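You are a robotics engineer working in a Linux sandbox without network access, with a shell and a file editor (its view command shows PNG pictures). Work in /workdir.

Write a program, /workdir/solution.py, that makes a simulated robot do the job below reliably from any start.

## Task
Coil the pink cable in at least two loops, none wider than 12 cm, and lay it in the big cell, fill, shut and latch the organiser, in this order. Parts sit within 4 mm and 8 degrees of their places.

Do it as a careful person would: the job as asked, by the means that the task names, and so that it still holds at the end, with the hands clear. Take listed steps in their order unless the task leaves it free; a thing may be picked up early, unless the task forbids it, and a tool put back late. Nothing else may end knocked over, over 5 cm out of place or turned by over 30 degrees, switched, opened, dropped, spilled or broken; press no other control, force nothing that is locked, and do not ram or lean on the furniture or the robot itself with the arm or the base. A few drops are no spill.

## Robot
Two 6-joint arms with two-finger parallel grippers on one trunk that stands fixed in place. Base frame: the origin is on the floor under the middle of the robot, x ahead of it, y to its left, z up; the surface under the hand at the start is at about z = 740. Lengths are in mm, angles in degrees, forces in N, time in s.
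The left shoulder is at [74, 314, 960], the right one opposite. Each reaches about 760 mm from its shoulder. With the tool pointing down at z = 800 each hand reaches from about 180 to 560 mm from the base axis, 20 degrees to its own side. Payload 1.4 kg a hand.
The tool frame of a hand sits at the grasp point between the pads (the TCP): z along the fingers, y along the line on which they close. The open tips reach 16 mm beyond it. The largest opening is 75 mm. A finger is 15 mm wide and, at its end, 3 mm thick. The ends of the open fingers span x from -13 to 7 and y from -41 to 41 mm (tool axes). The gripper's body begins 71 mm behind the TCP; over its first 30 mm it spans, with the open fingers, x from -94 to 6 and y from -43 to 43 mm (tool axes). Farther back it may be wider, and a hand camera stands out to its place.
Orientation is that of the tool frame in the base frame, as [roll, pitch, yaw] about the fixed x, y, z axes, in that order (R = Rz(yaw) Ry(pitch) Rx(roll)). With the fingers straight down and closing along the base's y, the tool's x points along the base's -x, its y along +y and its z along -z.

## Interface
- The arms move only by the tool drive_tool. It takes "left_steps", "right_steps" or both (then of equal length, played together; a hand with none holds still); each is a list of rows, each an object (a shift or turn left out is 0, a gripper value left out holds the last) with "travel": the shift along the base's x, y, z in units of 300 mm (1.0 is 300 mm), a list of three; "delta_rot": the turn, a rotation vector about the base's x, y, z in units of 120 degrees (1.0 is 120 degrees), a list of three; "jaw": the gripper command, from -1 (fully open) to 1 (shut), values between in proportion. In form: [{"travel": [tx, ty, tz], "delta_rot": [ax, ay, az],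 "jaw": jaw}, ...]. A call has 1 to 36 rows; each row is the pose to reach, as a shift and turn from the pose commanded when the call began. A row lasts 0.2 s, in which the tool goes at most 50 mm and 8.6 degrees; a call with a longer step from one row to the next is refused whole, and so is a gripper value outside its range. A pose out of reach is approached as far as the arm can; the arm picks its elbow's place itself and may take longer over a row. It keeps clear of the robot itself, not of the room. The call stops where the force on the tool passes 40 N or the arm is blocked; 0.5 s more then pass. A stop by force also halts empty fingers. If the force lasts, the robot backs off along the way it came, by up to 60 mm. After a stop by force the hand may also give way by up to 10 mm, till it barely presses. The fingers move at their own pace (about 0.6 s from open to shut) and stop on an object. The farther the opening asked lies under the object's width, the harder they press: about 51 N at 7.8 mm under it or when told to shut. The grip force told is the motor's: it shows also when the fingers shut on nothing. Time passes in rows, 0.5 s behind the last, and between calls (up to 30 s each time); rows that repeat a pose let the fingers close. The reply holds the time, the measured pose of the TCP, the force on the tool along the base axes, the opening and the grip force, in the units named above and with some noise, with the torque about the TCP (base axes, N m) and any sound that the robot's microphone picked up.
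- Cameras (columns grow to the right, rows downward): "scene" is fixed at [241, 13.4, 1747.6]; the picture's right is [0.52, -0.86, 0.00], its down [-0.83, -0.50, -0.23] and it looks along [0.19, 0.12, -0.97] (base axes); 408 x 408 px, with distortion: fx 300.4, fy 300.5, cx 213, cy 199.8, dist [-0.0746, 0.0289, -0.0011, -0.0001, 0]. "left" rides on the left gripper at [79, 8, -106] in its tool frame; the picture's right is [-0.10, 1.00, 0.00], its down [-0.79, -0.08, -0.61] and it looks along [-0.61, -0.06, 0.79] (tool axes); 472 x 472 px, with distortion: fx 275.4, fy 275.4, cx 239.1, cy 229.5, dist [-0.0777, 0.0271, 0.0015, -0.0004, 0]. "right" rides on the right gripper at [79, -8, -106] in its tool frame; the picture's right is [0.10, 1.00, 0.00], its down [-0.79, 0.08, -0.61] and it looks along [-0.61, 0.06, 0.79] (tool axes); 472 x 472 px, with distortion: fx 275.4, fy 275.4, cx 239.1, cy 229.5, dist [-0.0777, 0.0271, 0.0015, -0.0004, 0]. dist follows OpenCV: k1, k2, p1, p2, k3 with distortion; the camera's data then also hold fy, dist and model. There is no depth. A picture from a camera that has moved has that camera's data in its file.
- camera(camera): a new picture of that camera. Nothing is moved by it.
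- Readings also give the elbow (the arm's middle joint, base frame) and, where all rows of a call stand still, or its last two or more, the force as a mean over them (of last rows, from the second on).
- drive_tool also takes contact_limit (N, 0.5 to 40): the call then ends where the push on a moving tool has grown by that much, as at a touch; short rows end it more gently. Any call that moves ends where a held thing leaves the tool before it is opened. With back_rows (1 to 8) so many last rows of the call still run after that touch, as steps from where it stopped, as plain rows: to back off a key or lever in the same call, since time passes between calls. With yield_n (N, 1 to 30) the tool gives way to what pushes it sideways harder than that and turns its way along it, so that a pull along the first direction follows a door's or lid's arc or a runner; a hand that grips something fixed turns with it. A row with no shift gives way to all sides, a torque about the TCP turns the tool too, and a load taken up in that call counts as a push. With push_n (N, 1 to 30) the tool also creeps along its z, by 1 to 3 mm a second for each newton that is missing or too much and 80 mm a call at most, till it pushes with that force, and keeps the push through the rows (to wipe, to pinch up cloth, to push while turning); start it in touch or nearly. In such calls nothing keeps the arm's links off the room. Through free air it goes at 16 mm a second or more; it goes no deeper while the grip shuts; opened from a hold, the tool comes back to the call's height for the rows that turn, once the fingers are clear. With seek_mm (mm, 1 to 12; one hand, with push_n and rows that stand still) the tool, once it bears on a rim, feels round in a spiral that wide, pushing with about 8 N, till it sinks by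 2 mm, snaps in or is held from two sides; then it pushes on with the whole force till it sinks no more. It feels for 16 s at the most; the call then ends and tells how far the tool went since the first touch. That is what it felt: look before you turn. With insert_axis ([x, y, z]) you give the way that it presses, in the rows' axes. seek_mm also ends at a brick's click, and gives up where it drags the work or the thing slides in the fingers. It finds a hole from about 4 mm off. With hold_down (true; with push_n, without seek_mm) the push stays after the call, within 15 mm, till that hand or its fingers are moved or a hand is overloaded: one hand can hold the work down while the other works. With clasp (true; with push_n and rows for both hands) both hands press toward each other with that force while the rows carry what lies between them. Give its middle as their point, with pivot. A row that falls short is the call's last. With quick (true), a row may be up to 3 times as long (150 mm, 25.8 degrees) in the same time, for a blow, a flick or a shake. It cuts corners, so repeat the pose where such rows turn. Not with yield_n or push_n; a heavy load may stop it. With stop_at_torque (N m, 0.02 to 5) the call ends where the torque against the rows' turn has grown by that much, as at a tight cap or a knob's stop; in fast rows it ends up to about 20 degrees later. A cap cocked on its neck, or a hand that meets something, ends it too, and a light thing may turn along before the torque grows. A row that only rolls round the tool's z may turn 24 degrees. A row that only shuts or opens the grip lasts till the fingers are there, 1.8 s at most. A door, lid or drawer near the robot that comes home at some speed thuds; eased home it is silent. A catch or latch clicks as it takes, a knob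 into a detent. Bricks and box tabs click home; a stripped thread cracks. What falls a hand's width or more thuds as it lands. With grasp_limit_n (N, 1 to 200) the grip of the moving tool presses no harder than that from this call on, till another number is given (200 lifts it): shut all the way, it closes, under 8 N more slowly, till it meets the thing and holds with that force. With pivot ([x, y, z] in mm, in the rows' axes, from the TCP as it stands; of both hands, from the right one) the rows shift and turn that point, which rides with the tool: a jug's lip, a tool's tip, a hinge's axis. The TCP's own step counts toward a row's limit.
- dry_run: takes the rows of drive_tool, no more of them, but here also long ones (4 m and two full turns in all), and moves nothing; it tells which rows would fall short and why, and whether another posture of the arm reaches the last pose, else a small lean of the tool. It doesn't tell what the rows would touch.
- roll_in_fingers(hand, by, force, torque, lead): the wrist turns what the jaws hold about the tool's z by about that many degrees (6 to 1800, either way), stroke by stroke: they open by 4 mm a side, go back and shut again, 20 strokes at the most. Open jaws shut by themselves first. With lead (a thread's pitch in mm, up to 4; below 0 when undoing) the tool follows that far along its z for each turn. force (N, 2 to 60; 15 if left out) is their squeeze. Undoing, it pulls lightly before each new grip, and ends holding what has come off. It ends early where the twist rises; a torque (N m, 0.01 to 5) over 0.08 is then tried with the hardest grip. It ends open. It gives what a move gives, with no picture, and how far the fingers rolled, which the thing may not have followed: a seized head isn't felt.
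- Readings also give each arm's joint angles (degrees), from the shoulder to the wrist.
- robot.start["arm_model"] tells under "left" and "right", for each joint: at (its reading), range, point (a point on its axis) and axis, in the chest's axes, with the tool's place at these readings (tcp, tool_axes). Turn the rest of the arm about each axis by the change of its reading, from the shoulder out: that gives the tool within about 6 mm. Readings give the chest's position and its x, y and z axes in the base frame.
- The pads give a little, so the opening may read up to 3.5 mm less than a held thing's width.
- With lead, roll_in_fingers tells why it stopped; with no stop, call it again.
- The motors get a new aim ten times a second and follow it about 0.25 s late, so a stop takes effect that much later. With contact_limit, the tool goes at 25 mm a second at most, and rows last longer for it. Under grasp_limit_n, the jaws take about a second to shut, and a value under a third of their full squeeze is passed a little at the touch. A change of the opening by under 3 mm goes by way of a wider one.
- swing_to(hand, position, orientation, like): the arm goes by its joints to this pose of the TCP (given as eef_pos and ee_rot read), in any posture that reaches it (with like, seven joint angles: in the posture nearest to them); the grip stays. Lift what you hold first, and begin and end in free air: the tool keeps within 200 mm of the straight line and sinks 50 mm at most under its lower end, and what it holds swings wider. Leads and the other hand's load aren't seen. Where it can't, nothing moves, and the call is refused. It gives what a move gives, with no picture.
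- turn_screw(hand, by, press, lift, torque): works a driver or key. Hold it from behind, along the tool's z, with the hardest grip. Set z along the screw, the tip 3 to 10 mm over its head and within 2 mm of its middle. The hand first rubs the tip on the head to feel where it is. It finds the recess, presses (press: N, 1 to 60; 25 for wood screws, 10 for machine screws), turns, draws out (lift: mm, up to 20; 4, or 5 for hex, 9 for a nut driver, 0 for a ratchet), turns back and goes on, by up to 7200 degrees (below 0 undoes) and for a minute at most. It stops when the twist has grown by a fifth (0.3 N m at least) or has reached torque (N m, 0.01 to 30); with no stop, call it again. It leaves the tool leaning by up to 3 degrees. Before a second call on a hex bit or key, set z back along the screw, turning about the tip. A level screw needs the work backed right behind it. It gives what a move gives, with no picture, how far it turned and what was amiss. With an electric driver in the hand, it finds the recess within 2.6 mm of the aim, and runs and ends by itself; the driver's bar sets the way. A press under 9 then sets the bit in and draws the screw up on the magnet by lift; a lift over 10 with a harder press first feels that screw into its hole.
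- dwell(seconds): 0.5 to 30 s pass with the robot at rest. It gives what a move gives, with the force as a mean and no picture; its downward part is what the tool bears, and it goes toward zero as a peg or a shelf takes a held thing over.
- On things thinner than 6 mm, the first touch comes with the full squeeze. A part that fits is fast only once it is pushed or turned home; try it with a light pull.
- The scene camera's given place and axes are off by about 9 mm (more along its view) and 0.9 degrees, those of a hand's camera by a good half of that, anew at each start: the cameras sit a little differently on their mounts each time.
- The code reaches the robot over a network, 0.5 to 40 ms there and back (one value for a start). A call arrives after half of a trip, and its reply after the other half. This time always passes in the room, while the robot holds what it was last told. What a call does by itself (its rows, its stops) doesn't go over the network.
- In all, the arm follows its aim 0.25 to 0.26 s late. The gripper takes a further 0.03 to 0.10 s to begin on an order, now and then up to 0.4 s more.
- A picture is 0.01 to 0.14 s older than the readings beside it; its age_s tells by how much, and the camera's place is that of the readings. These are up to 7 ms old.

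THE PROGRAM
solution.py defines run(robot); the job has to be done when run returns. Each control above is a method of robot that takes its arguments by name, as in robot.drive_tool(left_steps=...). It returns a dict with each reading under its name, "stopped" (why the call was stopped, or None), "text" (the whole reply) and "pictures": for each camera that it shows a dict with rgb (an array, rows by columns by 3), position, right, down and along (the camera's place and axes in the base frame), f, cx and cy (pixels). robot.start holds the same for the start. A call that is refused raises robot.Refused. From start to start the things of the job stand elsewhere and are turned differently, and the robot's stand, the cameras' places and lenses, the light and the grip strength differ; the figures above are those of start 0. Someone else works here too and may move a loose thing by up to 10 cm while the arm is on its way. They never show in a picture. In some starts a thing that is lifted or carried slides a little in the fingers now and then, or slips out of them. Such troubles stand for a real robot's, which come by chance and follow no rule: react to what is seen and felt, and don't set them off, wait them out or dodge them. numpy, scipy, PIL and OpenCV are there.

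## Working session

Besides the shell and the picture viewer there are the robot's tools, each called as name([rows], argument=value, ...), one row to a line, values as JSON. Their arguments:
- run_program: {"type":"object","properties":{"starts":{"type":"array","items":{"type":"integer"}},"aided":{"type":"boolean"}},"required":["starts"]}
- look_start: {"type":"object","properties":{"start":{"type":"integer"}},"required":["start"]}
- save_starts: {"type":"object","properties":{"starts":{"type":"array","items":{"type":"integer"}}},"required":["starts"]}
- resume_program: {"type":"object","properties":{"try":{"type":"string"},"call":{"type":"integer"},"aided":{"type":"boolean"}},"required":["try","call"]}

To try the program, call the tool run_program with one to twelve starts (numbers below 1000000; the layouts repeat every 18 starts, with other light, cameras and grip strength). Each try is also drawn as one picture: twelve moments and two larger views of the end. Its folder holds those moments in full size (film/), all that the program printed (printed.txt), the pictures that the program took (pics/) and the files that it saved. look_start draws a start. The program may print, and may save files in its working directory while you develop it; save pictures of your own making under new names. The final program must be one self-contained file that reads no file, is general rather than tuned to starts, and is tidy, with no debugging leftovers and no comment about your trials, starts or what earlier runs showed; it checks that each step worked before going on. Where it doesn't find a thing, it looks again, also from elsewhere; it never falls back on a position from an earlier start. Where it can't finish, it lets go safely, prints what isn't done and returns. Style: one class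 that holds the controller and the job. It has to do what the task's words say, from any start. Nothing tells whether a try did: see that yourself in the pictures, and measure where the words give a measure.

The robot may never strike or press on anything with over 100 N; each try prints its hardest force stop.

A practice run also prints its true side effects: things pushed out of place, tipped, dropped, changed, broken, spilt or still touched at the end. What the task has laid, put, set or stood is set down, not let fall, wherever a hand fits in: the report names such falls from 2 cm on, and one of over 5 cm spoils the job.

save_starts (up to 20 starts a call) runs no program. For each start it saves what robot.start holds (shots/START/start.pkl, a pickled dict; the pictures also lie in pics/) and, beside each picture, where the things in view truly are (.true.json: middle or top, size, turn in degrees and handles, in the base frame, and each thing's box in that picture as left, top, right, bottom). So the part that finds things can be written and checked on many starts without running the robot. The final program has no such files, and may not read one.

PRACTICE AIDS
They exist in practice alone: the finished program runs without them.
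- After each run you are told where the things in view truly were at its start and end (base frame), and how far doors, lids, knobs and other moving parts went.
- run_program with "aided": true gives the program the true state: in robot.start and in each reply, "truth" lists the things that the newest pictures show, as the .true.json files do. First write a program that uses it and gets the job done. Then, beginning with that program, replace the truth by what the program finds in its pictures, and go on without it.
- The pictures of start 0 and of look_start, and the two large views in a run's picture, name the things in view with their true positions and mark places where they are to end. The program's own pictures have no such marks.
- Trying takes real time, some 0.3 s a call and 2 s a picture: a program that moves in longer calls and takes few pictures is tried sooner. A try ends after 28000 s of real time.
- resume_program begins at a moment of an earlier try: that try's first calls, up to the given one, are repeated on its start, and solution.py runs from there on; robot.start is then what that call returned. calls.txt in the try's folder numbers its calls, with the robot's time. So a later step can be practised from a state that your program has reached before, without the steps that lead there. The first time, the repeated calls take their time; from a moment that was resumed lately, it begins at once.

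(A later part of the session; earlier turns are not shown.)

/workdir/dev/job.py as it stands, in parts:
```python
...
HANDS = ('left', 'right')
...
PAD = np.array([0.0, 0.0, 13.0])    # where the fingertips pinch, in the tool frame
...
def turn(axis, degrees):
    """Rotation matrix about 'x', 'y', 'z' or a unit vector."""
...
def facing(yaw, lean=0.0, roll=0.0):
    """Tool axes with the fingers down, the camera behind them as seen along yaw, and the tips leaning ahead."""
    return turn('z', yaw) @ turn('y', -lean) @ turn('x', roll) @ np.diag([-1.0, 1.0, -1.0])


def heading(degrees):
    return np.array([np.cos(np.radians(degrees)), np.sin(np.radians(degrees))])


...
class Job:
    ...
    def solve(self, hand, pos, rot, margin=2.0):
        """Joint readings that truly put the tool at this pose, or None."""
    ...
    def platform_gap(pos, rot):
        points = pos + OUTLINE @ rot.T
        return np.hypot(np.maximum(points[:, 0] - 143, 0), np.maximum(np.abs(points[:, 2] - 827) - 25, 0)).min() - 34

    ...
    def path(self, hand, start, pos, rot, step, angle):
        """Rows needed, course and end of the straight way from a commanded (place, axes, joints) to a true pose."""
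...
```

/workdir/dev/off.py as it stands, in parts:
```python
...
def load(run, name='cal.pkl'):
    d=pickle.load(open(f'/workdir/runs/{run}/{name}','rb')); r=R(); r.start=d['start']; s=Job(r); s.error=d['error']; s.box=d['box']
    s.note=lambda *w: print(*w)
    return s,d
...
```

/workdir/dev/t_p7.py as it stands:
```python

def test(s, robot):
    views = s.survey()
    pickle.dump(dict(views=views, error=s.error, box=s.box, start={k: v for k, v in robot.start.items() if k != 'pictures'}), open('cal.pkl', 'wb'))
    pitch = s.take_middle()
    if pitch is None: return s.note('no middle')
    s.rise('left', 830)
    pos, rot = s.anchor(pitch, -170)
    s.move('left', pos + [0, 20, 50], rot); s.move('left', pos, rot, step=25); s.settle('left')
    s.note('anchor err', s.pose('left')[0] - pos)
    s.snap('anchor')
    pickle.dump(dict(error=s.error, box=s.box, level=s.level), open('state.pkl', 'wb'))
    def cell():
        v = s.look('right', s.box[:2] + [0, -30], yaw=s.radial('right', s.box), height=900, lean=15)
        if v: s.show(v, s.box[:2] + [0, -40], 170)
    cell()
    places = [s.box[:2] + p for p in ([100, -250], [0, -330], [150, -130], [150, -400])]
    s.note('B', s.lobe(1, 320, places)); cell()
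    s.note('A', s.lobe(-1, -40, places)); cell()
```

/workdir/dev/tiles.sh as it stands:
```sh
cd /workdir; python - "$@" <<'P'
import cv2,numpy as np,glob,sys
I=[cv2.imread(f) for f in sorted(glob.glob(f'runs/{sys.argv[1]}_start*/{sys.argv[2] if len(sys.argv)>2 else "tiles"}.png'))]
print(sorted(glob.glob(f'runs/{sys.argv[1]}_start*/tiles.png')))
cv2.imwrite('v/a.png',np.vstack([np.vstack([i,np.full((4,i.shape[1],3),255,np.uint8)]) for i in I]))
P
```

run_program(starts=[4,8,17,13,2,1], aided=true)

```text
start 4: the program ran to its end; ended at 95 s after 82 calls; force stops 0; side effects: none; picture: runs/045_start4/film.png
truly, at the start (base frame, mm): pink cable middle [302.0, -409.0, 742.0]; big cell top [332.0, -38.0, 742.0], turned -90.0 degrees; guest cable organiser middle [330.0, -5.0, 753.0], turned -90.0 degrees; strapped white cable middle [363.0, 62.0, 752.0], turned -90.0 degrees; strapped white cable middle [431.0, 209.0, 750.0], turned 94.0 degrees; wide pink plug middle [448.0, -336.0, 744.0], turned -74.0 degrees; organiser lid middle [462.0, -4.0, 751.0], turned to 188.4 degrees (shut 0.0, open 200.0); small pink plug middle [464.0, -394.0, 743.0], turned -74.0 degrees; leaflet middle [710.0, -20.0, 873.0], turned -85.0 degrees
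truly, at the end (base frame, mm): pink cable middle [302.0, -409.0, 742.0]; big cell top [332.0, -38.0, 742.0], turned -90.0 degrees; guest cable organiser middle [330.0, -5.0, 753.0], turned -90.0 degrees; strapped white cable middle [363.0, 62.0, 752.0], turned -90.0 degrees; strapped white cable middle [431.0, 209.0, 750.0], turned 94.0 degrees; wide pink plug middle [448.0, -336.0, 744.0], turned -74.0 degrees; small pink plug middle [464.0, -394.0, 743.0], turned -74.0 degrees; right organiser latch middle [536.0, -60.0, 743.0], turned to 88.0 degrees (shut 0.0, open 110.0); organiser lid middle [462.0, -4.0, 751.0], turned to 188.4 degrees (shut 0.0, open 200.0); leaflet middle [710.0, -20.0, 873.0], turned -85.0 degrees
truly, parts that move: organiser lid turns from 0 (shut) to 200 (open) degrees: 188.4 at the start, 188.4 to 188.4 on the way, 188.4 at the end; left organiser latch turns from 0 (shut) to 110 (open) degrees: 88 at the start, 88 to 88 on the way, 88 at the end; right organiser latch turns from 0 (shut) to 110 (open) degrees: 88 at the start, 88 to 88 on the way, 88 at the end

start 8: the program ran to its end; ended at 140 s after 110 calls; force stops 0; side effects: none; picture: runs/045_start8/film.png
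truly, at the start (base frame, mm): pink cable middle [297.0, -239.0, 742.0]; big cell top [295.0, -10.0, 742.0], turned -89.0 degrees; guest cable organiser middle [293.0, 24.0, 753.0], turned -89.0 degrees; strapped white cable middle [325.0, 91.0, 752.0], turned -89.0 degrees; strapped white cable middle [456.0, 313.0, 750.0], turned -127.0 degrees; wide pink plug middle [427.0, -209.0, 744.0], turned -94.0 degrees; small pink plug middle [423.0, -269.0, 743.0], turned -94.0 degrees; organiser lid middle [425.0, 25.0, 751.0], turned to 188.4 degrees (shut 0.0, open 200.0); leaflet middle [688.0, 48.0, 873.0], turned -91.0 degrees
truly, at the end (base frame, mm): pink cable middle [299.0, -248.0, 742.0]; big cell top [330.0, -32.0, 742.0], turned -105.0 degrees; guest cable organiser middle [337.0, 0.0, 753.0], turned -105.0 degrees; strapped white cable middle [389.0, 58.0, 752.0], turned -101.0 degrees; strapped white cable middle [456.0, 313.0, 750.0], turned -127.0 degrees; organiser lid middle [465.0, -34.0, 751.0], turned to 188.4 degrees (shut 0.0, open 200.0); wide pink plug middle [437.0, -229.0, 744.0], turned -78.0 degrees; right organiser latch middle [521.0, -107.0, 743.0], turned to 88.0 degrees (shut 0.0, open 110.0); small pink plug middle [423.0, -269.0, 743.0], turned -94.0 degrees; leaflet middle [688.0, 48.0, 873.0], turned -91.0 degrees
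truly, parts that move: organiser lid turns from 0 (shut) to 200 (open) degrees: 188.4 at the start, 188.4 to 188.5 on the way, 188.4 at the end; left organiser latch turns from 0 (shut) to 110 (open) degrees: 88 at the start, 88 to 88 on the way, 88 at the end; right organiser latch turns from 0 (shut) to 110 (open) degrees: 88 at the start, 88 to 88 on the way, 88 at the end

start 17: the program ran to its end; ended at 74 s after 53 calls; force stops 0; side effects: guest lead is still touched; picture: runs/045_start17/film.png
truly, at the start (base frame, mm): pink cable middle [342.0, -210.0, 742.0]; big cell top [306.0, 34.0, 742.0], turned -86.0 degrees; guest cable organiser middle [302.0, 67.0, 753.0], turned -86.0 degrees; strapped white cable middle [331.0, 136.0, 752.0], turned -86.0 degrees; strapped white cable middle [389.0, 298.0, 750.0], turned 56.0 degrees; organiser lid middle [434.0, 76.0, 751.0], turned to 188.4 degrees (shut 0.0, open 200.0); wide pink plug middle [501.0, -244.0, 744.0], turned -113.0 degrees; small pink plug middle [478.0, -299.0, 743.0], turned -113.0 degrees; leaflet middle [694.0, -37.0, 873.0], turned -86.0 degrees
truly, at the end (base frame, mm): pink cable middle [337.0, -205.0, 757.0]; big cell top [306.0, 34.0, 742.0], turned -86.0 degrees; guest cable organiser middle [302.0, 67.0, 753.0], turned -86.0 degrees; strapped white cable middle [331.0, 136.0, 752.0], turned -86.0 degrees; strapped white cable middle [389.0, 298.0, 750.0], turned 56.0 degrees; wide pink plug middle [501.0, -244.0, 744.0], turned -113.0 degrees; small pink plug middle [478.0, -299.0, 743.0], turned -113.0 degrees; organiser lid middle [434.0, 76.0, 751.0], turned to 188.4 degrees (shut 0.0, open 200.0); right organiser latch middle [511.0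, 25.0, 743.0], turned to 88.0 degrees (shut 0.0, open 110.0); left organiser latch middle [504.0, 136.0, 743.0], turned to 88.0 degrees (shut 0.0, open 110.0)
truly, parts that move: organiser lid turns from 0 (shut) to 200 (open) degrees: 188.4 at the start, 188.4 to 188.4 on the way, 188.4 at the end; left organiser latch turns from 0 (shut) to 110 (open) degrees: 88 at the start, 88 to 88 on the way, 88 at the end; right organiser latch turns from 0 (shut) to 110 (open) degrees: 88 at the start, 88 to 88 on the way, 88 at the end
EXC

start 13: the program ran to its end; ended at 92 s after 68 calls; force stops 0; side effects: guest lead is still touched; picture: runs/045_start13/film.png
truly, at the start (base frame, mm): pink cable middle [277.0, -136.0, 742.0]; big cell top [363.0, 90.0, 742.0], turned -100.0 degrees; guest cable organiser middle [366.0, 123.0, 753.0], turned -100.0 degrees; strapped white cable middle [410.0, 183.0, 752.0], turned -100.0 degrees; strapped white cable middle [439.0, 411.0, 750.0], turned 117.0 degrees; small pink plug middle [364.0, -117.0, 743.0], turned -127.0 degrees; wide pink plug middle [401.0, -70.0, 744.0], turned -127.0 degrees; organiser lid middle [497.0, 101.0, 751.0], turned to 188.4 degrees (shut 0.0, open 200.0)
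truly, at the end (base frame, mm): pink cable middle [305.0, -131.0, 755.0]; big cell top [363.0, 90.0, 742.0], turned -100.0 degrees; guest cable organiser middle [366.0, 123.0, 753.0], turned -100.0 degrees; strapped white cable middle [410.0, 183.0, 752.0], turned -100.0 degrees; strapped white cable middle [439.0, 411.0, 750.0], turned 117.0 degrees; small pink plug middle [366.0, -114.0, 743.0], turned -115.0 degrees; wide pink plug middle [401.0, -70.0, 744.0], turned -127.0 degrees; right organiser latch middle [560.0, 33.0, 743.0], turned to 88.0 degrees (shut 0.0, open 110.0); organiser lid middle [497.0, 101.0, 751.0], turned to 188.4 degrees (shut 0.0, open 200.0)
truly, parts that move: organiser lid turns from 0 (shut) to 200 (open) degrees: 188.4 at the start, 188.4 to 188.4 on the way, 188.4 at the end; left organiser latch turns from 0 (shut) to 110 (open) degrees: 88 at the start, 88 to 88 on the way, 88 at the end; right organiser latch turns from 0 (shut) to 110 (open) degrees: 88 at the start, 88 to 88 on the way, 88 at the end
EXC

start 2: the program ran to its end; ended at 98 s after 72 calls; force stops 0; side effects: guest lead is still touched; picture: runs/045_start2/film.png
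truly, at the start (base frame, mm): pink cable middle [352.0, -336.0, 742.0]; big cell top [382.0, 11.0, 742.0], turned -81.0 degrees; guest cable organiser middle [375.0, 43.0, 753.0], turned -81.0 degrees; strapped white cable middle [397.0, 115.0, 752.0], turned -81.0 degrees; strapped white cable middle [335.0, 274.0, 750.0], turned -89.0 degrees; organiser lid middle [505.0, 65.0, 751.0], turned to 188.4 degrees (shut 0.0, open 200.0); wide pink plug middle [490.0, -249.0, 744.0], turned -68.0 degrees; small pink plug middle [512.0, -305.0, 743.0], turned -68.0 degrees; leaflet middle [709.0, -5.0, 873.0], turned -105.0 degrees
truly, at the end (base frame, mm): pink cable middle [346.0, -227.0, 755.0]; big cell top [382.0, 11.0, 742.0], turned -81.0 degrees; guest cable organiser middle [375.0, 43.0, 753.0], turned -81.0 degrees; strapped white cable middle [397.0, 115.0, 752.0], turned -81.0 degrees; strapped white cable middle [335.0, 274.0, 750.0], turned -89.0 degrees; wide pink plug middle [490.0, -250.0, 744.0], turned -85.0 degrees; small pink plug middle [519.0, -308.0, 743.0], turned -105.0 degrees; organiser lid middle [505.0, 65.0, 751.0], turned to 188.4 degrees (shut 0.0, open 200.0); right organiser latch middle [587.0, 21.0, 743.0], turned to 88.0 degrees (shut 0.0, open 110.0)
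truly, parts that move: organiser lid turns from 0 (shut) to 200 (open) degrees: 188.4 at the start, 188.4 to 188.4 on the way, 188.4 at the end; left organiser latch turns from 0 (shut) to 110 (open) degrees: 88 at the start, 88 to 88 on the way, 88 at the end; right organiser latch turns from 0 (shut) to 110 (open) degrees: 88 at the start, 88 to 88 on the way, 88 at the end
EXC

start 1: the program ran to its end; ended at 99 s after 72 calls; force stops 0; side effects: guest lead is still touched; picture: runs/045_start1/film.png
truly, at the start (base frame, mm): pink cable middle [320.0, -256.0, 742.0]; big cell top [299.0, 6.0, 742.0], turned -104.0 degrees; guest cable organiser middle [305.0, 39.0, 753.0], turned -104.0 degrees; strapped white cable middle [353.0, 96.0, 752.0], turned -104.0 degrees; strapped white cable middle [335.0, 234.0, 750.0], turned -178.0 degrees; organiser lid middle [433.0, 7.0, 751.0], turned to 188.4 degrees (shut 0.0, open 200.0); wide pink plug middle [483.0, -261.0, 744.0], turned -102.0 degrees; small pink plug middle [470.0, -319.0, 743.0], turned -102.0 degrees; leaflet middle [631.0, -44.0, 873.0], turned -94.0 degrees
truly, at the end (base frame, mm): pink cable middle [337.0, -234.0, 755.0]; big cell top [309.0, 8.0, 742.0], turned -103.0 degrees; guest cable organiser middle [314.0, 41.0, 753.0], turned -103.0 degrees; strapped white cable middle [361.0, 98.0, 752.0], turned -103.0 degrees; wide pink plug middle [483.0, -261.0, 744.0], turned -103.0 degrees; small pink plug middle [471.0, -319.0, 743.0], turned -102.0 degrees; organiser lid middle [443.0, 12.0, 751.0], turned to 188.4 degrees (shut 0.0, open 200.0); right organiser latch middle [502.0, -59.0, 743.0], turned to 88.0 degrees (shut 0.0, open 110.0);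 left organiser latch middle [527.0, 50.0, 743.0], turned to 88.0 degrees (shut 0.0, open 110.0); leaflet middle [631.0, -44.0, 873.0], turned -94.0 degrees
truly, parts that move: organiser lid turns from 0 (shut) to 200 (open) degrees: 188.4 at the start, 188.4 to 188.4 on the way, 188.4 at the end; left organiser latch turns from 0 (shut) to 110 (open) degrees: 88 at the start, 88 to 88 on the way, 88 at the end; right organiser latch turns from 0 (shut) to 110 (open) degrees: 88 at the start, 88 to 88 on the way, 88 at the end
EXC
```

```bash
cd /workdir; for d in runs/045_*; do echo "== $d"; grep -v -e pinch -e ' box' $d/log.txt | cut -c1-330; done; sh dev/tiles.sh 045; tail -8 v/oA.txt; tail -3 v/oB.txt
```

```text
== runs/045_start1
64.2 cable [ 480. -253.] -11 16.88854381999832 0.6576995995249684 0
64.2 fetch [ 212.9 -230.4] -4 [ 216.1 -214.7] 77 -30 [ 287.2 -174.3] 21
71.3 sweep [(77, 0, 0), (88, 0, 0), (99, 0, 0), (99, 0, 0)]
87.3 cable [ 480. -254.] -11 16.88854381999832 0.6568650872998647 0
98.9 Traceback (most recent call last):
  File "solution.py", line 873, in run
    try: test(s, robot)
         ~~~~^^^^^^^^^^
  File "solution.py", line 851, in test
    pos, rot = s.anchor(pitch, -170)
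               ~~~~~~~~^^^^^^^^^^^^^
  File "solution.py", line 745, in anchor
    raise self.Failed('the left hand cannot hold the cable over the big cell')
<run_path>.Job.Failed: the left hand cannot hold the cable over the big cell

== runs/045_start13
58.0 cable [385. -73.] -36 17.439088914585774 0.652521091618689 0
58.0 fetch [ 204.4 -217.3] 4 [ 208.9 -232.7] -73 -30 [ 292.2 -205.8] -8
64.5 sweep [(-73, 0, 0), (-77, 0, 0), (-81, 0, 0), (-81, 0, 0)]
81.3 cable [385. -73.] -36 17.439088914585774 0.6423113809991207 0
92.4 Traceback (most recent call last):
  File "solution.py", line 873, in run
    try: test(s, robot)
         ~~~~^^^^^^^^^^
  File "solution.py", line 851, in test
    pos, rot = s.anchor(pitch, -170)
               ~~~~~~~~^^^^^^^^^^^^^
  File "solution.py", line 745, in anchor
    raise self.Failed('the left hand cannot hold the cable over the big cell')
<run_path>.Job.Failed: the left hand cannot hold the cable over the big cell

== runs/045_start17
62.4 cable [ 493. -253.] -22 16.88854381999832 0.6497054992757771 0
73.5 Traceback (most recent call last):
  File "solution.py", line 873, in run
    try: test(s, robot)
         ~~~~^^^^^^^^^^
  File "solution.py", line 851, in test
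    pos, rot = s.anchor(pitch, -170)
               ~~~~~~~~^^^^^^^^^^^^^
  File "solution.py", line 745, in anchor
    raise self.Failed('the left hand cannot hold the cable over the big cell')
<run_path>.Job.Failed: the left hand cannot hold the cable over the big cell

== runs/045_start2
63.2 cable [ 479. -259.] 22 16.08800749063506 0.6707268977596749 0
63.2 fetch [ 245.4 -394.2] 0 [ 245.4 -394.2] -68 0 [ 290. -190.] -12
69.7 sweep [(-68, 0, 0), (-72, 0, 0), (-76, 0, 0), (-80, 0, 0), (-80, 0, 0)]
86.6 cable [ 479. -258.] 8 16.88854381999832 0.6689023181324092 0
98.2 Traceback (most recent call last):
  File "solution.py", line 873, in run
    try: test(s, robot)
         ~~~~^^^^^^^^^^
  File "solution.py", line 851, in test
    pos, rot = s.anchor(pitch, -170)
               ~~~~~~~~^^^^^^^^^^^^^
  File "solution.py", line 745, in anchor
    raise self.Failed('the left hand cannot hold the cable over the big cell')
<run_path>.Job.Failed: the left hand cannot hold the cable over the big cell

== runs/045_start4
61.9 cable [ 452. -333.] 17 16.08800749063506 0.6030482878714665 23
61.9 cable [ 471. -389.] 17 12.416407864998739 0.6028263716035569 23
72.9 cable [ 452. -333.] 17 16.88854381999832 0.5996676100527539 24
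72.9 cable [ 471. -389.] 18 12.416407864998739 0.6009188545404246 24
83.9 cable [ 452. -333.] 17 16.88854381999832 0.6012868702209373 24
83.9 cable [ 471. -389.] 18 11.649110640673518 0.6015985033293655 23
95.1 cable [ 452. -333.] 17 16.88854381999832 0.6035621206179194 23
95.1 cable [ 471. -389.] 17 11.649110640673518 0.6050311303887163 23
95.1 no middle
== runs/045_start8
62.5 cable [ 419. -213.] -5 15.124515496597098 0.6486969270587507 0
62.5 fetch [ 192.9 -246.1] -30 [ 213.7 -129.8] 65 -30 [289.5 -71.9] 10
69.2 sweep [(65, 0, 0), (70, -8, 0), (75, -8, 0), (75, 0, 0)]
84.8 cable [ 419. -213.] -5 15.124515496597098 0.6501910083703866 0
84.8 fetch [ 193.1 -246.1] -29 [ 213.2 -134.4] 67 -30 [288.2 -76.5] 11
91.6 sweep [(67, 0, 0), (73, -8, 0), (78, -8, 0), (78, 0, 0)]
107.2 cable [ 419. -213.] -2 15.124515496597098 0.6492157675561862 0
107.2 fetch [ 193.  -246.4] -28 [ 213.5 -138.3] 67 -30 [287. -80.] 12
114.1 sweep [(67, 0, 0), (73, 0, 0), (79, 0, 0), (79, 0, 0)]
129.6 cable [ 426. -226.] 7 16.88854381999832 0.6491551975049584 0
129.6 fetch [ 193.1 -246.2] -28 [ 213.  -138.3] 65 -30 [291.2 -80.3] 10
136.3 sweep [(65, 0, 0), (70, -8, 0), (75, -8, 0), (75, 0, 0)]
140.3 no middle
['runs/045_start1/tiles.png', 'runs/045_start13/tiles.png', 'runs/045_start17/tiles.png', 'runs/045_start2/tiles.png', 'runs/045_start4/tiles.png', 'runs/045_start8/tiles.png']
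[np.float64(7.4), np.float64(2.7), np.float64(0.9), np.float64(6.5), np.float64(1.6), np.float64(1.7), np.float64(1.2), np.float64(11.2), np.float64(1.8), np.float64(2.4)] 2.468449115753174
[ 57.  29. -16.   7.]
[[ -39.  -62.  303.  243.]
 [  75.  -91.  267.   46.]
 [  30.  -57.  192.   33.]
 [-127.  -53.   57.   15.]
 [-105.  -13.  128.   21.]
 [ -29.  -26.   19.    6.]]
0 med 6.85 best 1.27 lim 7.50
1 med 3.27 best 2.42 lim 6.65
2 med 8.83 best 2.78 lim 5.57
```

View /workdir/v/a.png

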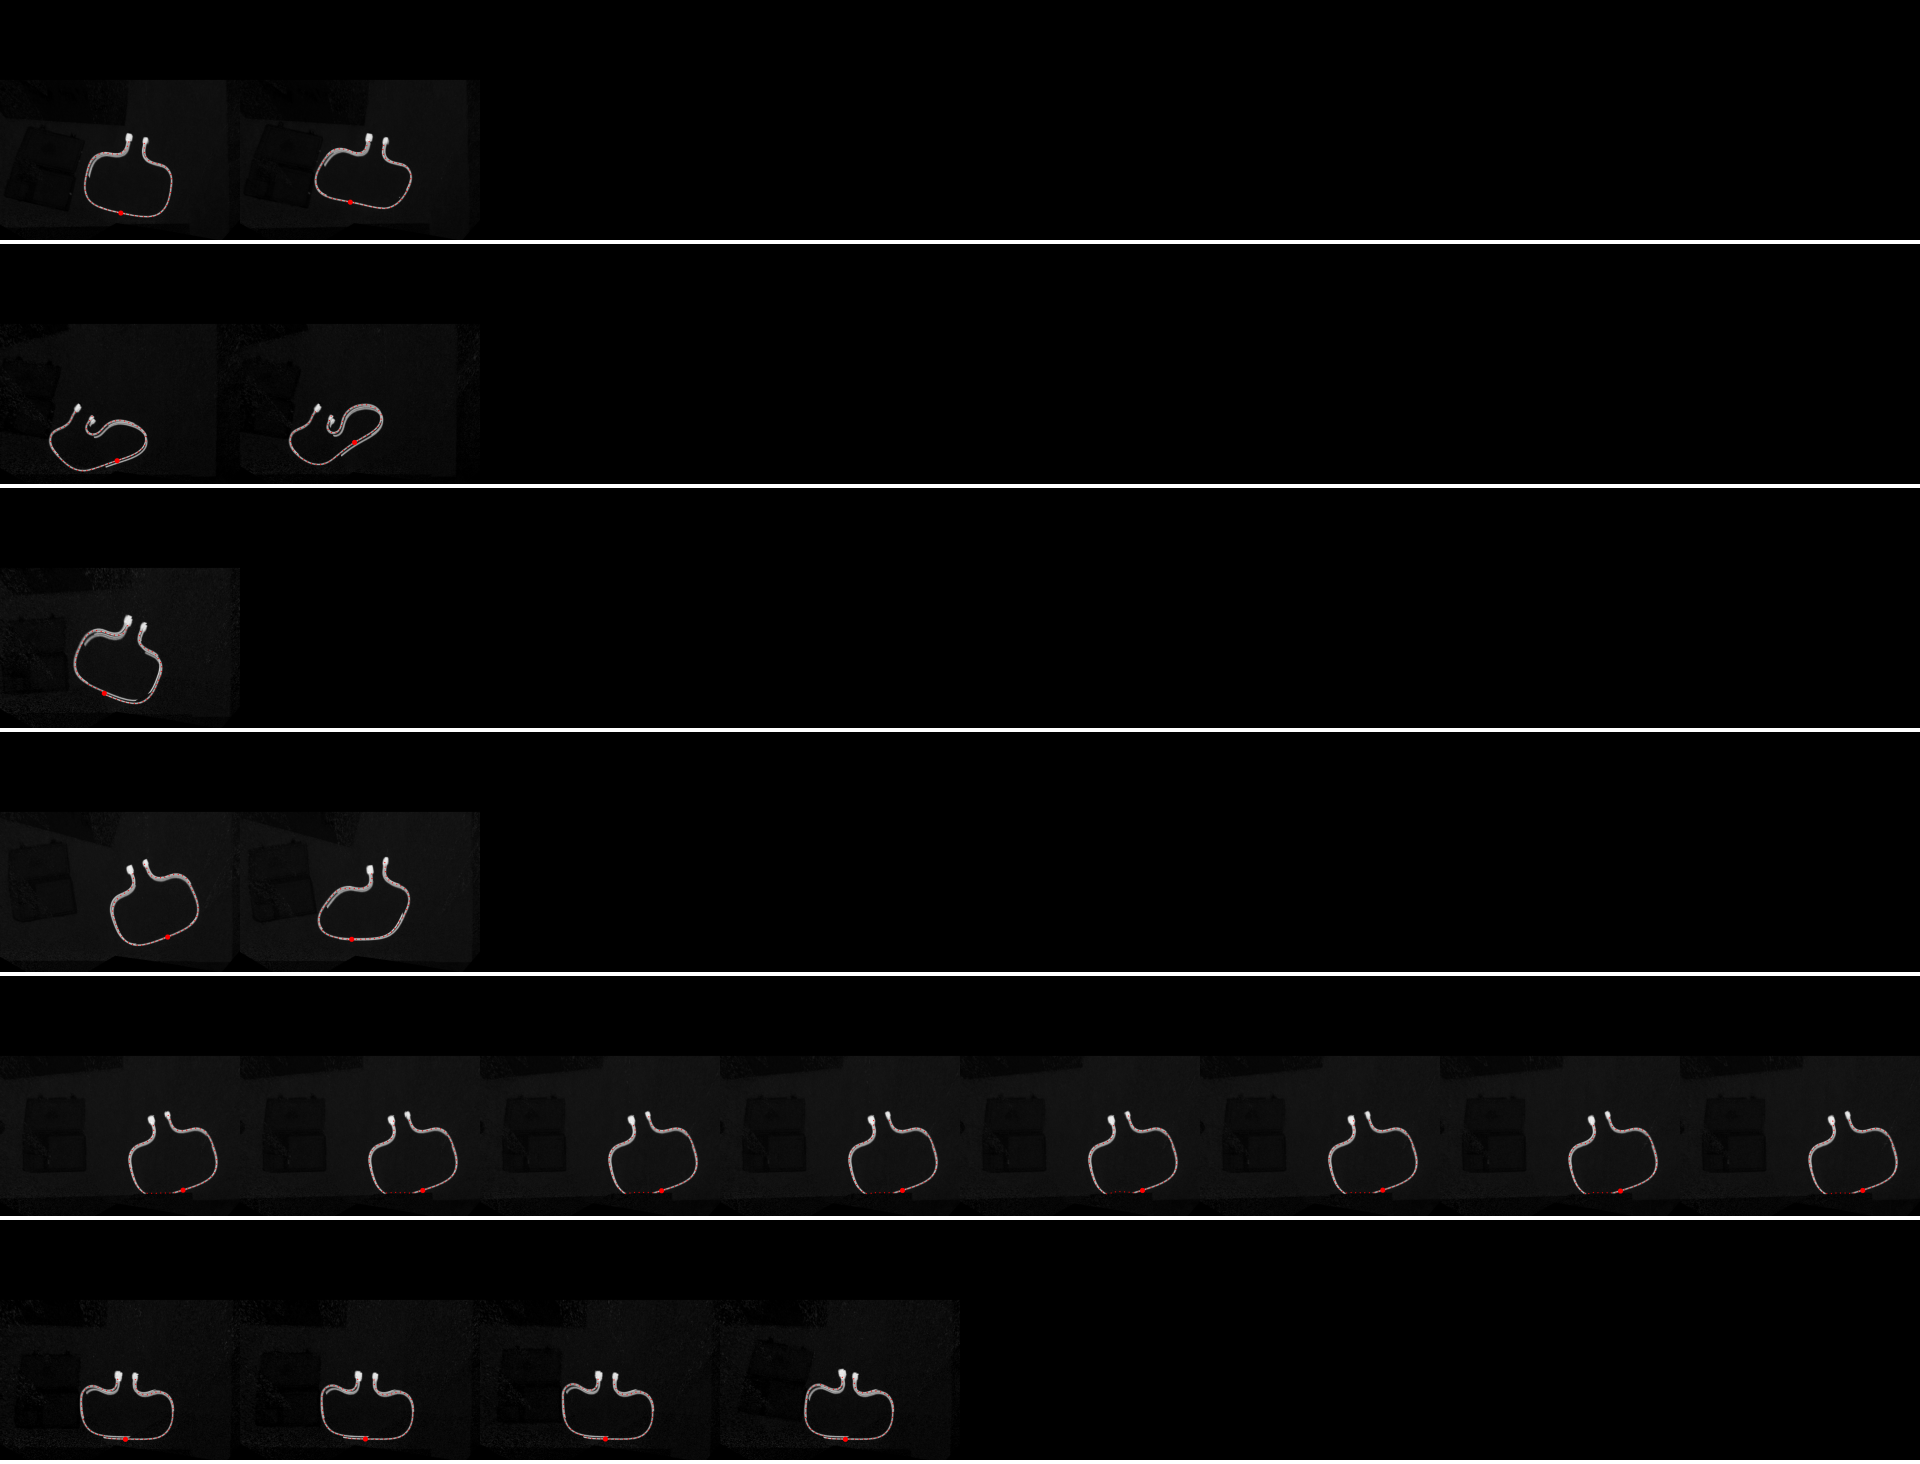

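```bash
cd /workdir; grep -h pinch runs/045_start8/log.txt; grep -h pinch runs/045_start1/log.txt; cat > dev/x.py <<'E'
import sys; sys.path.insert(0,'/workdir/dev')
from off import *
s,d=load('045_start1')
for box in ((297,7),(380,10),(280,120),(330,-90),(417,-27),(353,144)):
  point=np.r_[np.array(box)+[0,52],774]
  for course in (-180,-170,-160,-150,-135):
    out=[]
    for roll in (-45,-30,30,45):
      for pitch in (0,20,35):
        rot = turn(np.r_[heading(course), 0], roll) @ facing(course, pitch); q=s.solve('left',point-rot@PAD,rot,0.5)
        out.append('  -  ' if q is None else '%5d'%q[5])
    print(box,course,*out)
print(turn(np.r_[heading(-170), 0], 45) @ facing(-170, 20))
E
python dev/x.py
```

```text
67.8 pinch right [ 214. -130.] 28 lag [0.2 1.  2.8] err [ 0.   1.1 12. ] 4 [-0.2, -1.3, 10.5]
90.3 pinch right [ 213. -134.] 28 lag [-1.7  2.6  2.5] err [-0.8  2.2 10.5] 4 [-1.7, -0.9, 9.5]
112.8 pinch right [ 213. -138.] 28 lag [-1.7  0.5  3.2] err [-1.4 -1.4  7.3] 4 [-1.6, -0.9, 6.1]
134.9 pinch right [ 213. -138.] 28 lag [-0.8  0.5  2.3] err [-1.5 -0.7  6. ] 4 [-1.2, -1.4, 5.7]
69.9 pinch right [ 216. -215.] 28 lag [-0.1  1.3  1.9] err [-0.1  0.6  1. ] 4 [-1.0, 2.3, 5.4]
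96.6 pinch left [ 252. -193.] 28 lag [ 1.5 -1.8  7.8] err [ 1.2 -1.5  5. ] 4 [1.7, -1.1, 5.7]
(297, 7) -180  -106   -     -    -112   -     -     -     -     -     -     -     -  
(297, 7) -170   -     -     -    -105  -111   -     -     -     -     -     -     -  
(297, 7) -160   -     -     -     -97  -105   -    -106   -     -    -106   -     -  
(297, 7) -150   -     -     -     -90   -98   -     -94  -110   -     -94  -110   -  
(297, 7) -135   -     -     -     -80   -88   -94   -76   -89  -102   -77   -89  -102
(380, 10) -180   -     -     -     -     -     -     -     -     -     -     -     -  
(380, 10) -170   -     -     -    -113   -     -     -     -     -     -     -     -  
(380, 10) -160   -     -     -    -105   -     -     -     -     -    -117   -     -  
(380, 10) -150   -     -     -     -     -     -    -105   -     -    -104   -     -  
(380, 10) -135   -     -     -     -     -     -     -88   -99  -112   -88   -99  -113
(280, 120) -180  -112  -115   -     -     -     -     -     -     -     -     -     -  
(280, 120) -170  -106  -110   -    -113   -     -     -     -     -     -     -     -  
(280, 120) -160  -100  -106   -    -105  -113   -     -     -     -     -     -     -  
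(280, 120) -150   -95  -101   -     -98  -107  -114  -114   -     -     -     -     -  
(280, 120) -135   -88   -95   -     -89   -98  -106   -92  -115   -     -     -     -  
(330, -90) -180   -     -     -     -     -     -     -     -     -     -     -     -  
(330, -90) -170   -     -     -     -     -     -    -111   -     -    -110   -     -  
(330, -90) -160   -     -     -     -     -     -    -100  -112   -     -99  -112   -  
(330, -90) -150   -     -     -     -     -     -     -89   -99  -111   -88   -99  -111
(330, -90) -135   -     -     -     -     -     -     -72   -81   -89   -73   -82   -89
(417, -27) -180   -     -     -     -     -     -     -     -     -     -     -     -  
(417, -27) -170   -     -     -     -     -     -     -     -     -     -     -     -  
(417, -27) -160   -     -     -     -     -     -    -116   -     -    -114   -     -  
(417, -27) -150   -     -     -     -     -     -    -104  -117   -    -103  -117   -  
(417, -27) -135   -     -     -     -     -     -     -87   -97  -108   -87   -97  -108
(353, 144) -180   -     -     -     -     -     -     -     -     -     -     -     -  
(353, 144) -170  -115   -     -     -     -     -     -     -     -     -     -     -  
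(353, 144) -160  -109   -     -    -116   -     -     -     -     -     -     -     -  
(353, 144) -150  -103   -     -    -108  -115   -     -     -     -     -     -     -  
(353, 144) -135   -     -     -     -97  -105   -    -108   -     -    -108   -     -  
[[ 1.   0.1 -0.2]
 [-0.1 -0.7 -0.7]
 [-0.2  0.7 -0.7]]
```

```bash
cd /workdir
cat > dev/x.py <<'E'
import sys; sys.path.insert(0,'/workdir/dev')
from off import *
s,d=load('045_start1'); s.error={h:np.zeros(12) for h in HANDS}
print('cols: roll 20,30,40 x pitch 0,15,30,40 ; value beam gap')
for box in ((285,0),(320,0),(320,-90),(320,140),(285,120),(380,10),(417,-27),(398,95)):
  for course in (-160,-148,-135,-122):
    point=np.r_[np.array(box)+52*heading(course-90),774]
    out=[]
    for roll in (20,30,40):
      for pitch in (0,15,30,40):
        rot = turn(np.r_[heading(course), 0], roll) @ facing(course, pitch); q=s.solve('left',point-rot@PAD,rot,2)
        out.append('   -' if q is None else '%4d'%s.platform_gap(point-rot@PAD,rot))
      out.append('|')
    print(box,course,*out)
E
python dev/x.py; tail -3 v/oB.txt
```

```text
cols: roll 20,30,40 x pitch 0,15,30,40 ; value beam gap
(285, 0) -160  -17    4    -    - |  -20    -    -    - |  -23    -    -    - |
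(285, 0) -148  -32  -14   10    - |  -34  -21    0    - |  -34  -27   -6    - |
(285, 0) -135  -34  -27   -6    7 |  -34  -34  -22   -8 |  -34  -34  -30  -18 |
(285, 0) -122  -34  -29  -14   -5 |  -34  -34  -33  -26 |  -34  -34  -34  -34 |
(320, 0) -160   17    -    -    - |   14    -    -    - |   11    -    -    - |
(320, 0) -148    2   20   44    - |   -2   13    -    - |   -6    7    -    - |
(320, 0) -135   -7    6   25   40 |  -14   -3   12   26 |  -19  -10    4   16 |
(320, 0) -122   -9   -1   13   23 |  -17  -12   -2    6 |  -23  -21  -12   -4 |
(320, -90) -160   17   39    -    - |   14   34    -    - |   11   30    -    - |
(320, -90) -148    2   20   44   61 |   -2   13   34   51 |   -6    7   28   44 |
(320, -90) -135   -7    6   25   40 |  -14   -3   12   26 |  -19  -10    4   16 |
(320, -90) -122   -9   -1   13   23 |  -17  -12   -2    6 |  -23  -21  -12   -4 |
(320, 140) -160    -    -    -    - |    -    -    -    - |    -    -    -    - |
(320, 140) -148    -    -    -    - |    -    -    -    - |    -    -    -    - |
(320, 140) -135   -7    6    -    - |  -14   -3    -    - |    -    -    -    - |
(320, 140) -122   -9   -1   13    - |  -17  -12   -2    - |    -    -  -12    - |
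(285, 120) -160    -    -    -    - |    -    -    -    - |    -    -    -    - |
(285, 120) -148  -32    -    -    - |    -    -    -    - |    -    -    -    - |
(285, 120) -135  -34  -27    -    - |  -34  -34    -    - |    -    -    -    - |
(285, 120) -122  -34  -29  -14   -5 |  -34    -  -33  -26 |    -    -    -    - |
(380, 10) -160    -    -    -    - |    -    -    -    - |    -    -    -    - |
(380, 10) -148   62   80    -    - |   57   73    -    - |   52   67    -    - |
(380, 10) -135   52   65   84   98 |   45   56   72   86 |   40   49   64   76 |
(380, 10) -122   50   58   71   82 |   42   47   57   66 |   30   38   47   55 |
(417, -27) -160    -    -    -    - |    -    -    -    - |    -    -    -    - |
(417, -27) -148   99  117    -    - |   94  110    -    - |   82  104    -    - |
(417, -27) -135   89  102  121  135 |   82   93  109  123 |   69   86  101  113 |
(417, -27) -122   87   95  108  118 |   79   84   94  103 |   59   75   84   92 |
(398, 95) -160    -    -    -    - |    -    -    -    - |    -    -    -    - |
(398, 95) -148    -    -    -    - |    -    -    -    - |    -    -    -    - |
(398, 95) -135   70   83    -    - |   63   74    -    - |   54   67    -    - |
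(398, 95) -122   68   76   89   99 |   60   65   75   84 |   43   56   65   73 |
8 med 1.73 best 0.98 lim 0.72
9 med 8.15 best 4.46 lim 1.37
10 med 5.00 best 2.17 lim 1.47
```

```bash
cd /workdir; cat > dev/x.py <<'E'
import sys; sys.path.insert(0,'/workdir/dev')
from off import *
s,d=load('045_start1'); s.error={h:np.zeros(12) for h in HANDS}
print('cols: roll 25,35,45 x pitch 0,-12,-24 ; value beam gap')
for box in ((240,100),(255,-90),(285,0),(320,-90),(353,140),(285,120),(417,-27),(398,95)):
  for yaw in (0,20,35):
    point=np.r_[np.array(box)+52*heading(yaw+90),774]
    out=[]
    for roll in (25,35,45):
      for pitch in (0,-12,-24):
        rot = turn(np.r_[heading(yaw), 0], -roll) @ facing(yaw, pitch); q=s.solve('left',point-rot@PAD,rot,2)
        out.append('   -' if q is None else '%4d'%s.platform_gap(point-rot@PAD,rot))
      out.append('|')
    print(box,yaw,*out)
print(rot[:,2])
E
python dev/x.py; tail -3 v/oB.txt
```

```text
cols: roll 25,35,45 x pitch 0,-12,-24 ; value beam gap
(240, 100) 0   11   36   64 |   -1   24   54 |  -17   12   44 |
(240, 100) 20   11   25   39 |   -2   10   22 |  -18   -7    1 |
(240, 100) 35   -7    4   16 |    -    1   14 |    -   -7   -1 |
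(255, -90) 0   16   45   75 |    4   35   66 |   -7   25   58 |
(255, -90) 20   11   26   46 |   -2   11   29 |  -18   -7    9 |
(255, -90) 35    7   19   31 |   -2   10   18 |  -18   -7   -1 |
(285, 0) 0   34   67  100 |   26   60   93 |   20   52   86 |
(285, 0) 20   14   39   66 |    0   23   50 |  -18    5   33 |
(285, 0) 35   11   29   48 |   -2   11   28 |  -18   -7    5 |
(320, -90) 0   63   97  131 |   58   92  125 |   54   86  120 |
(320, -90) 20   35   64   94 |   21   50   79 |    8   35   65 |
(320, -90) 35   23   48   72 |    6   29   52 |  -13    8   31 |
(353, 140) 0   94  128  162 |   90  123  157 |   86  119  153 |
(353, 140) 20   62   92  123 |   50   79  109 |   39   67   96 |
(353, 140) 35   48   74   99 |   31   55   80 |   15   37   61 |
(285, 120) 0   34   67  100 |   26   60   93 |   20   52   86 |
(285, 120) 20   14   39   66 |    0   23   50 |  -18    5   33 |
(285, 120) 35   11   29   48 |   -2   11   28 |  -18   -7    5 |
(417, -27) 0  155  188    - |  152  185  219 |  150  182  216 |
(417, -27) 20  122  151  182 |  111  140  170 |  103  129  159 |
(417, -27) 35  106  131  158 |   91  114  139 |   78   98  123 |
(398, 95) 0  137  170  204 |  134  166  201 |  131  163  197 |
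(398, 95) 20  103  133  164 |   93  121  152 |   84  110  140 |
(398, 95) 35   88  113  140 |   73   96  121 |   59   80  104 |
[ 0.  -0.8 -0.6]
16 med 6.09 best 1.91 lim 0.00
17 med 3.95 best 1.43 lim 0.00
18 med 8.49 best 1.04 lim 0.21
```

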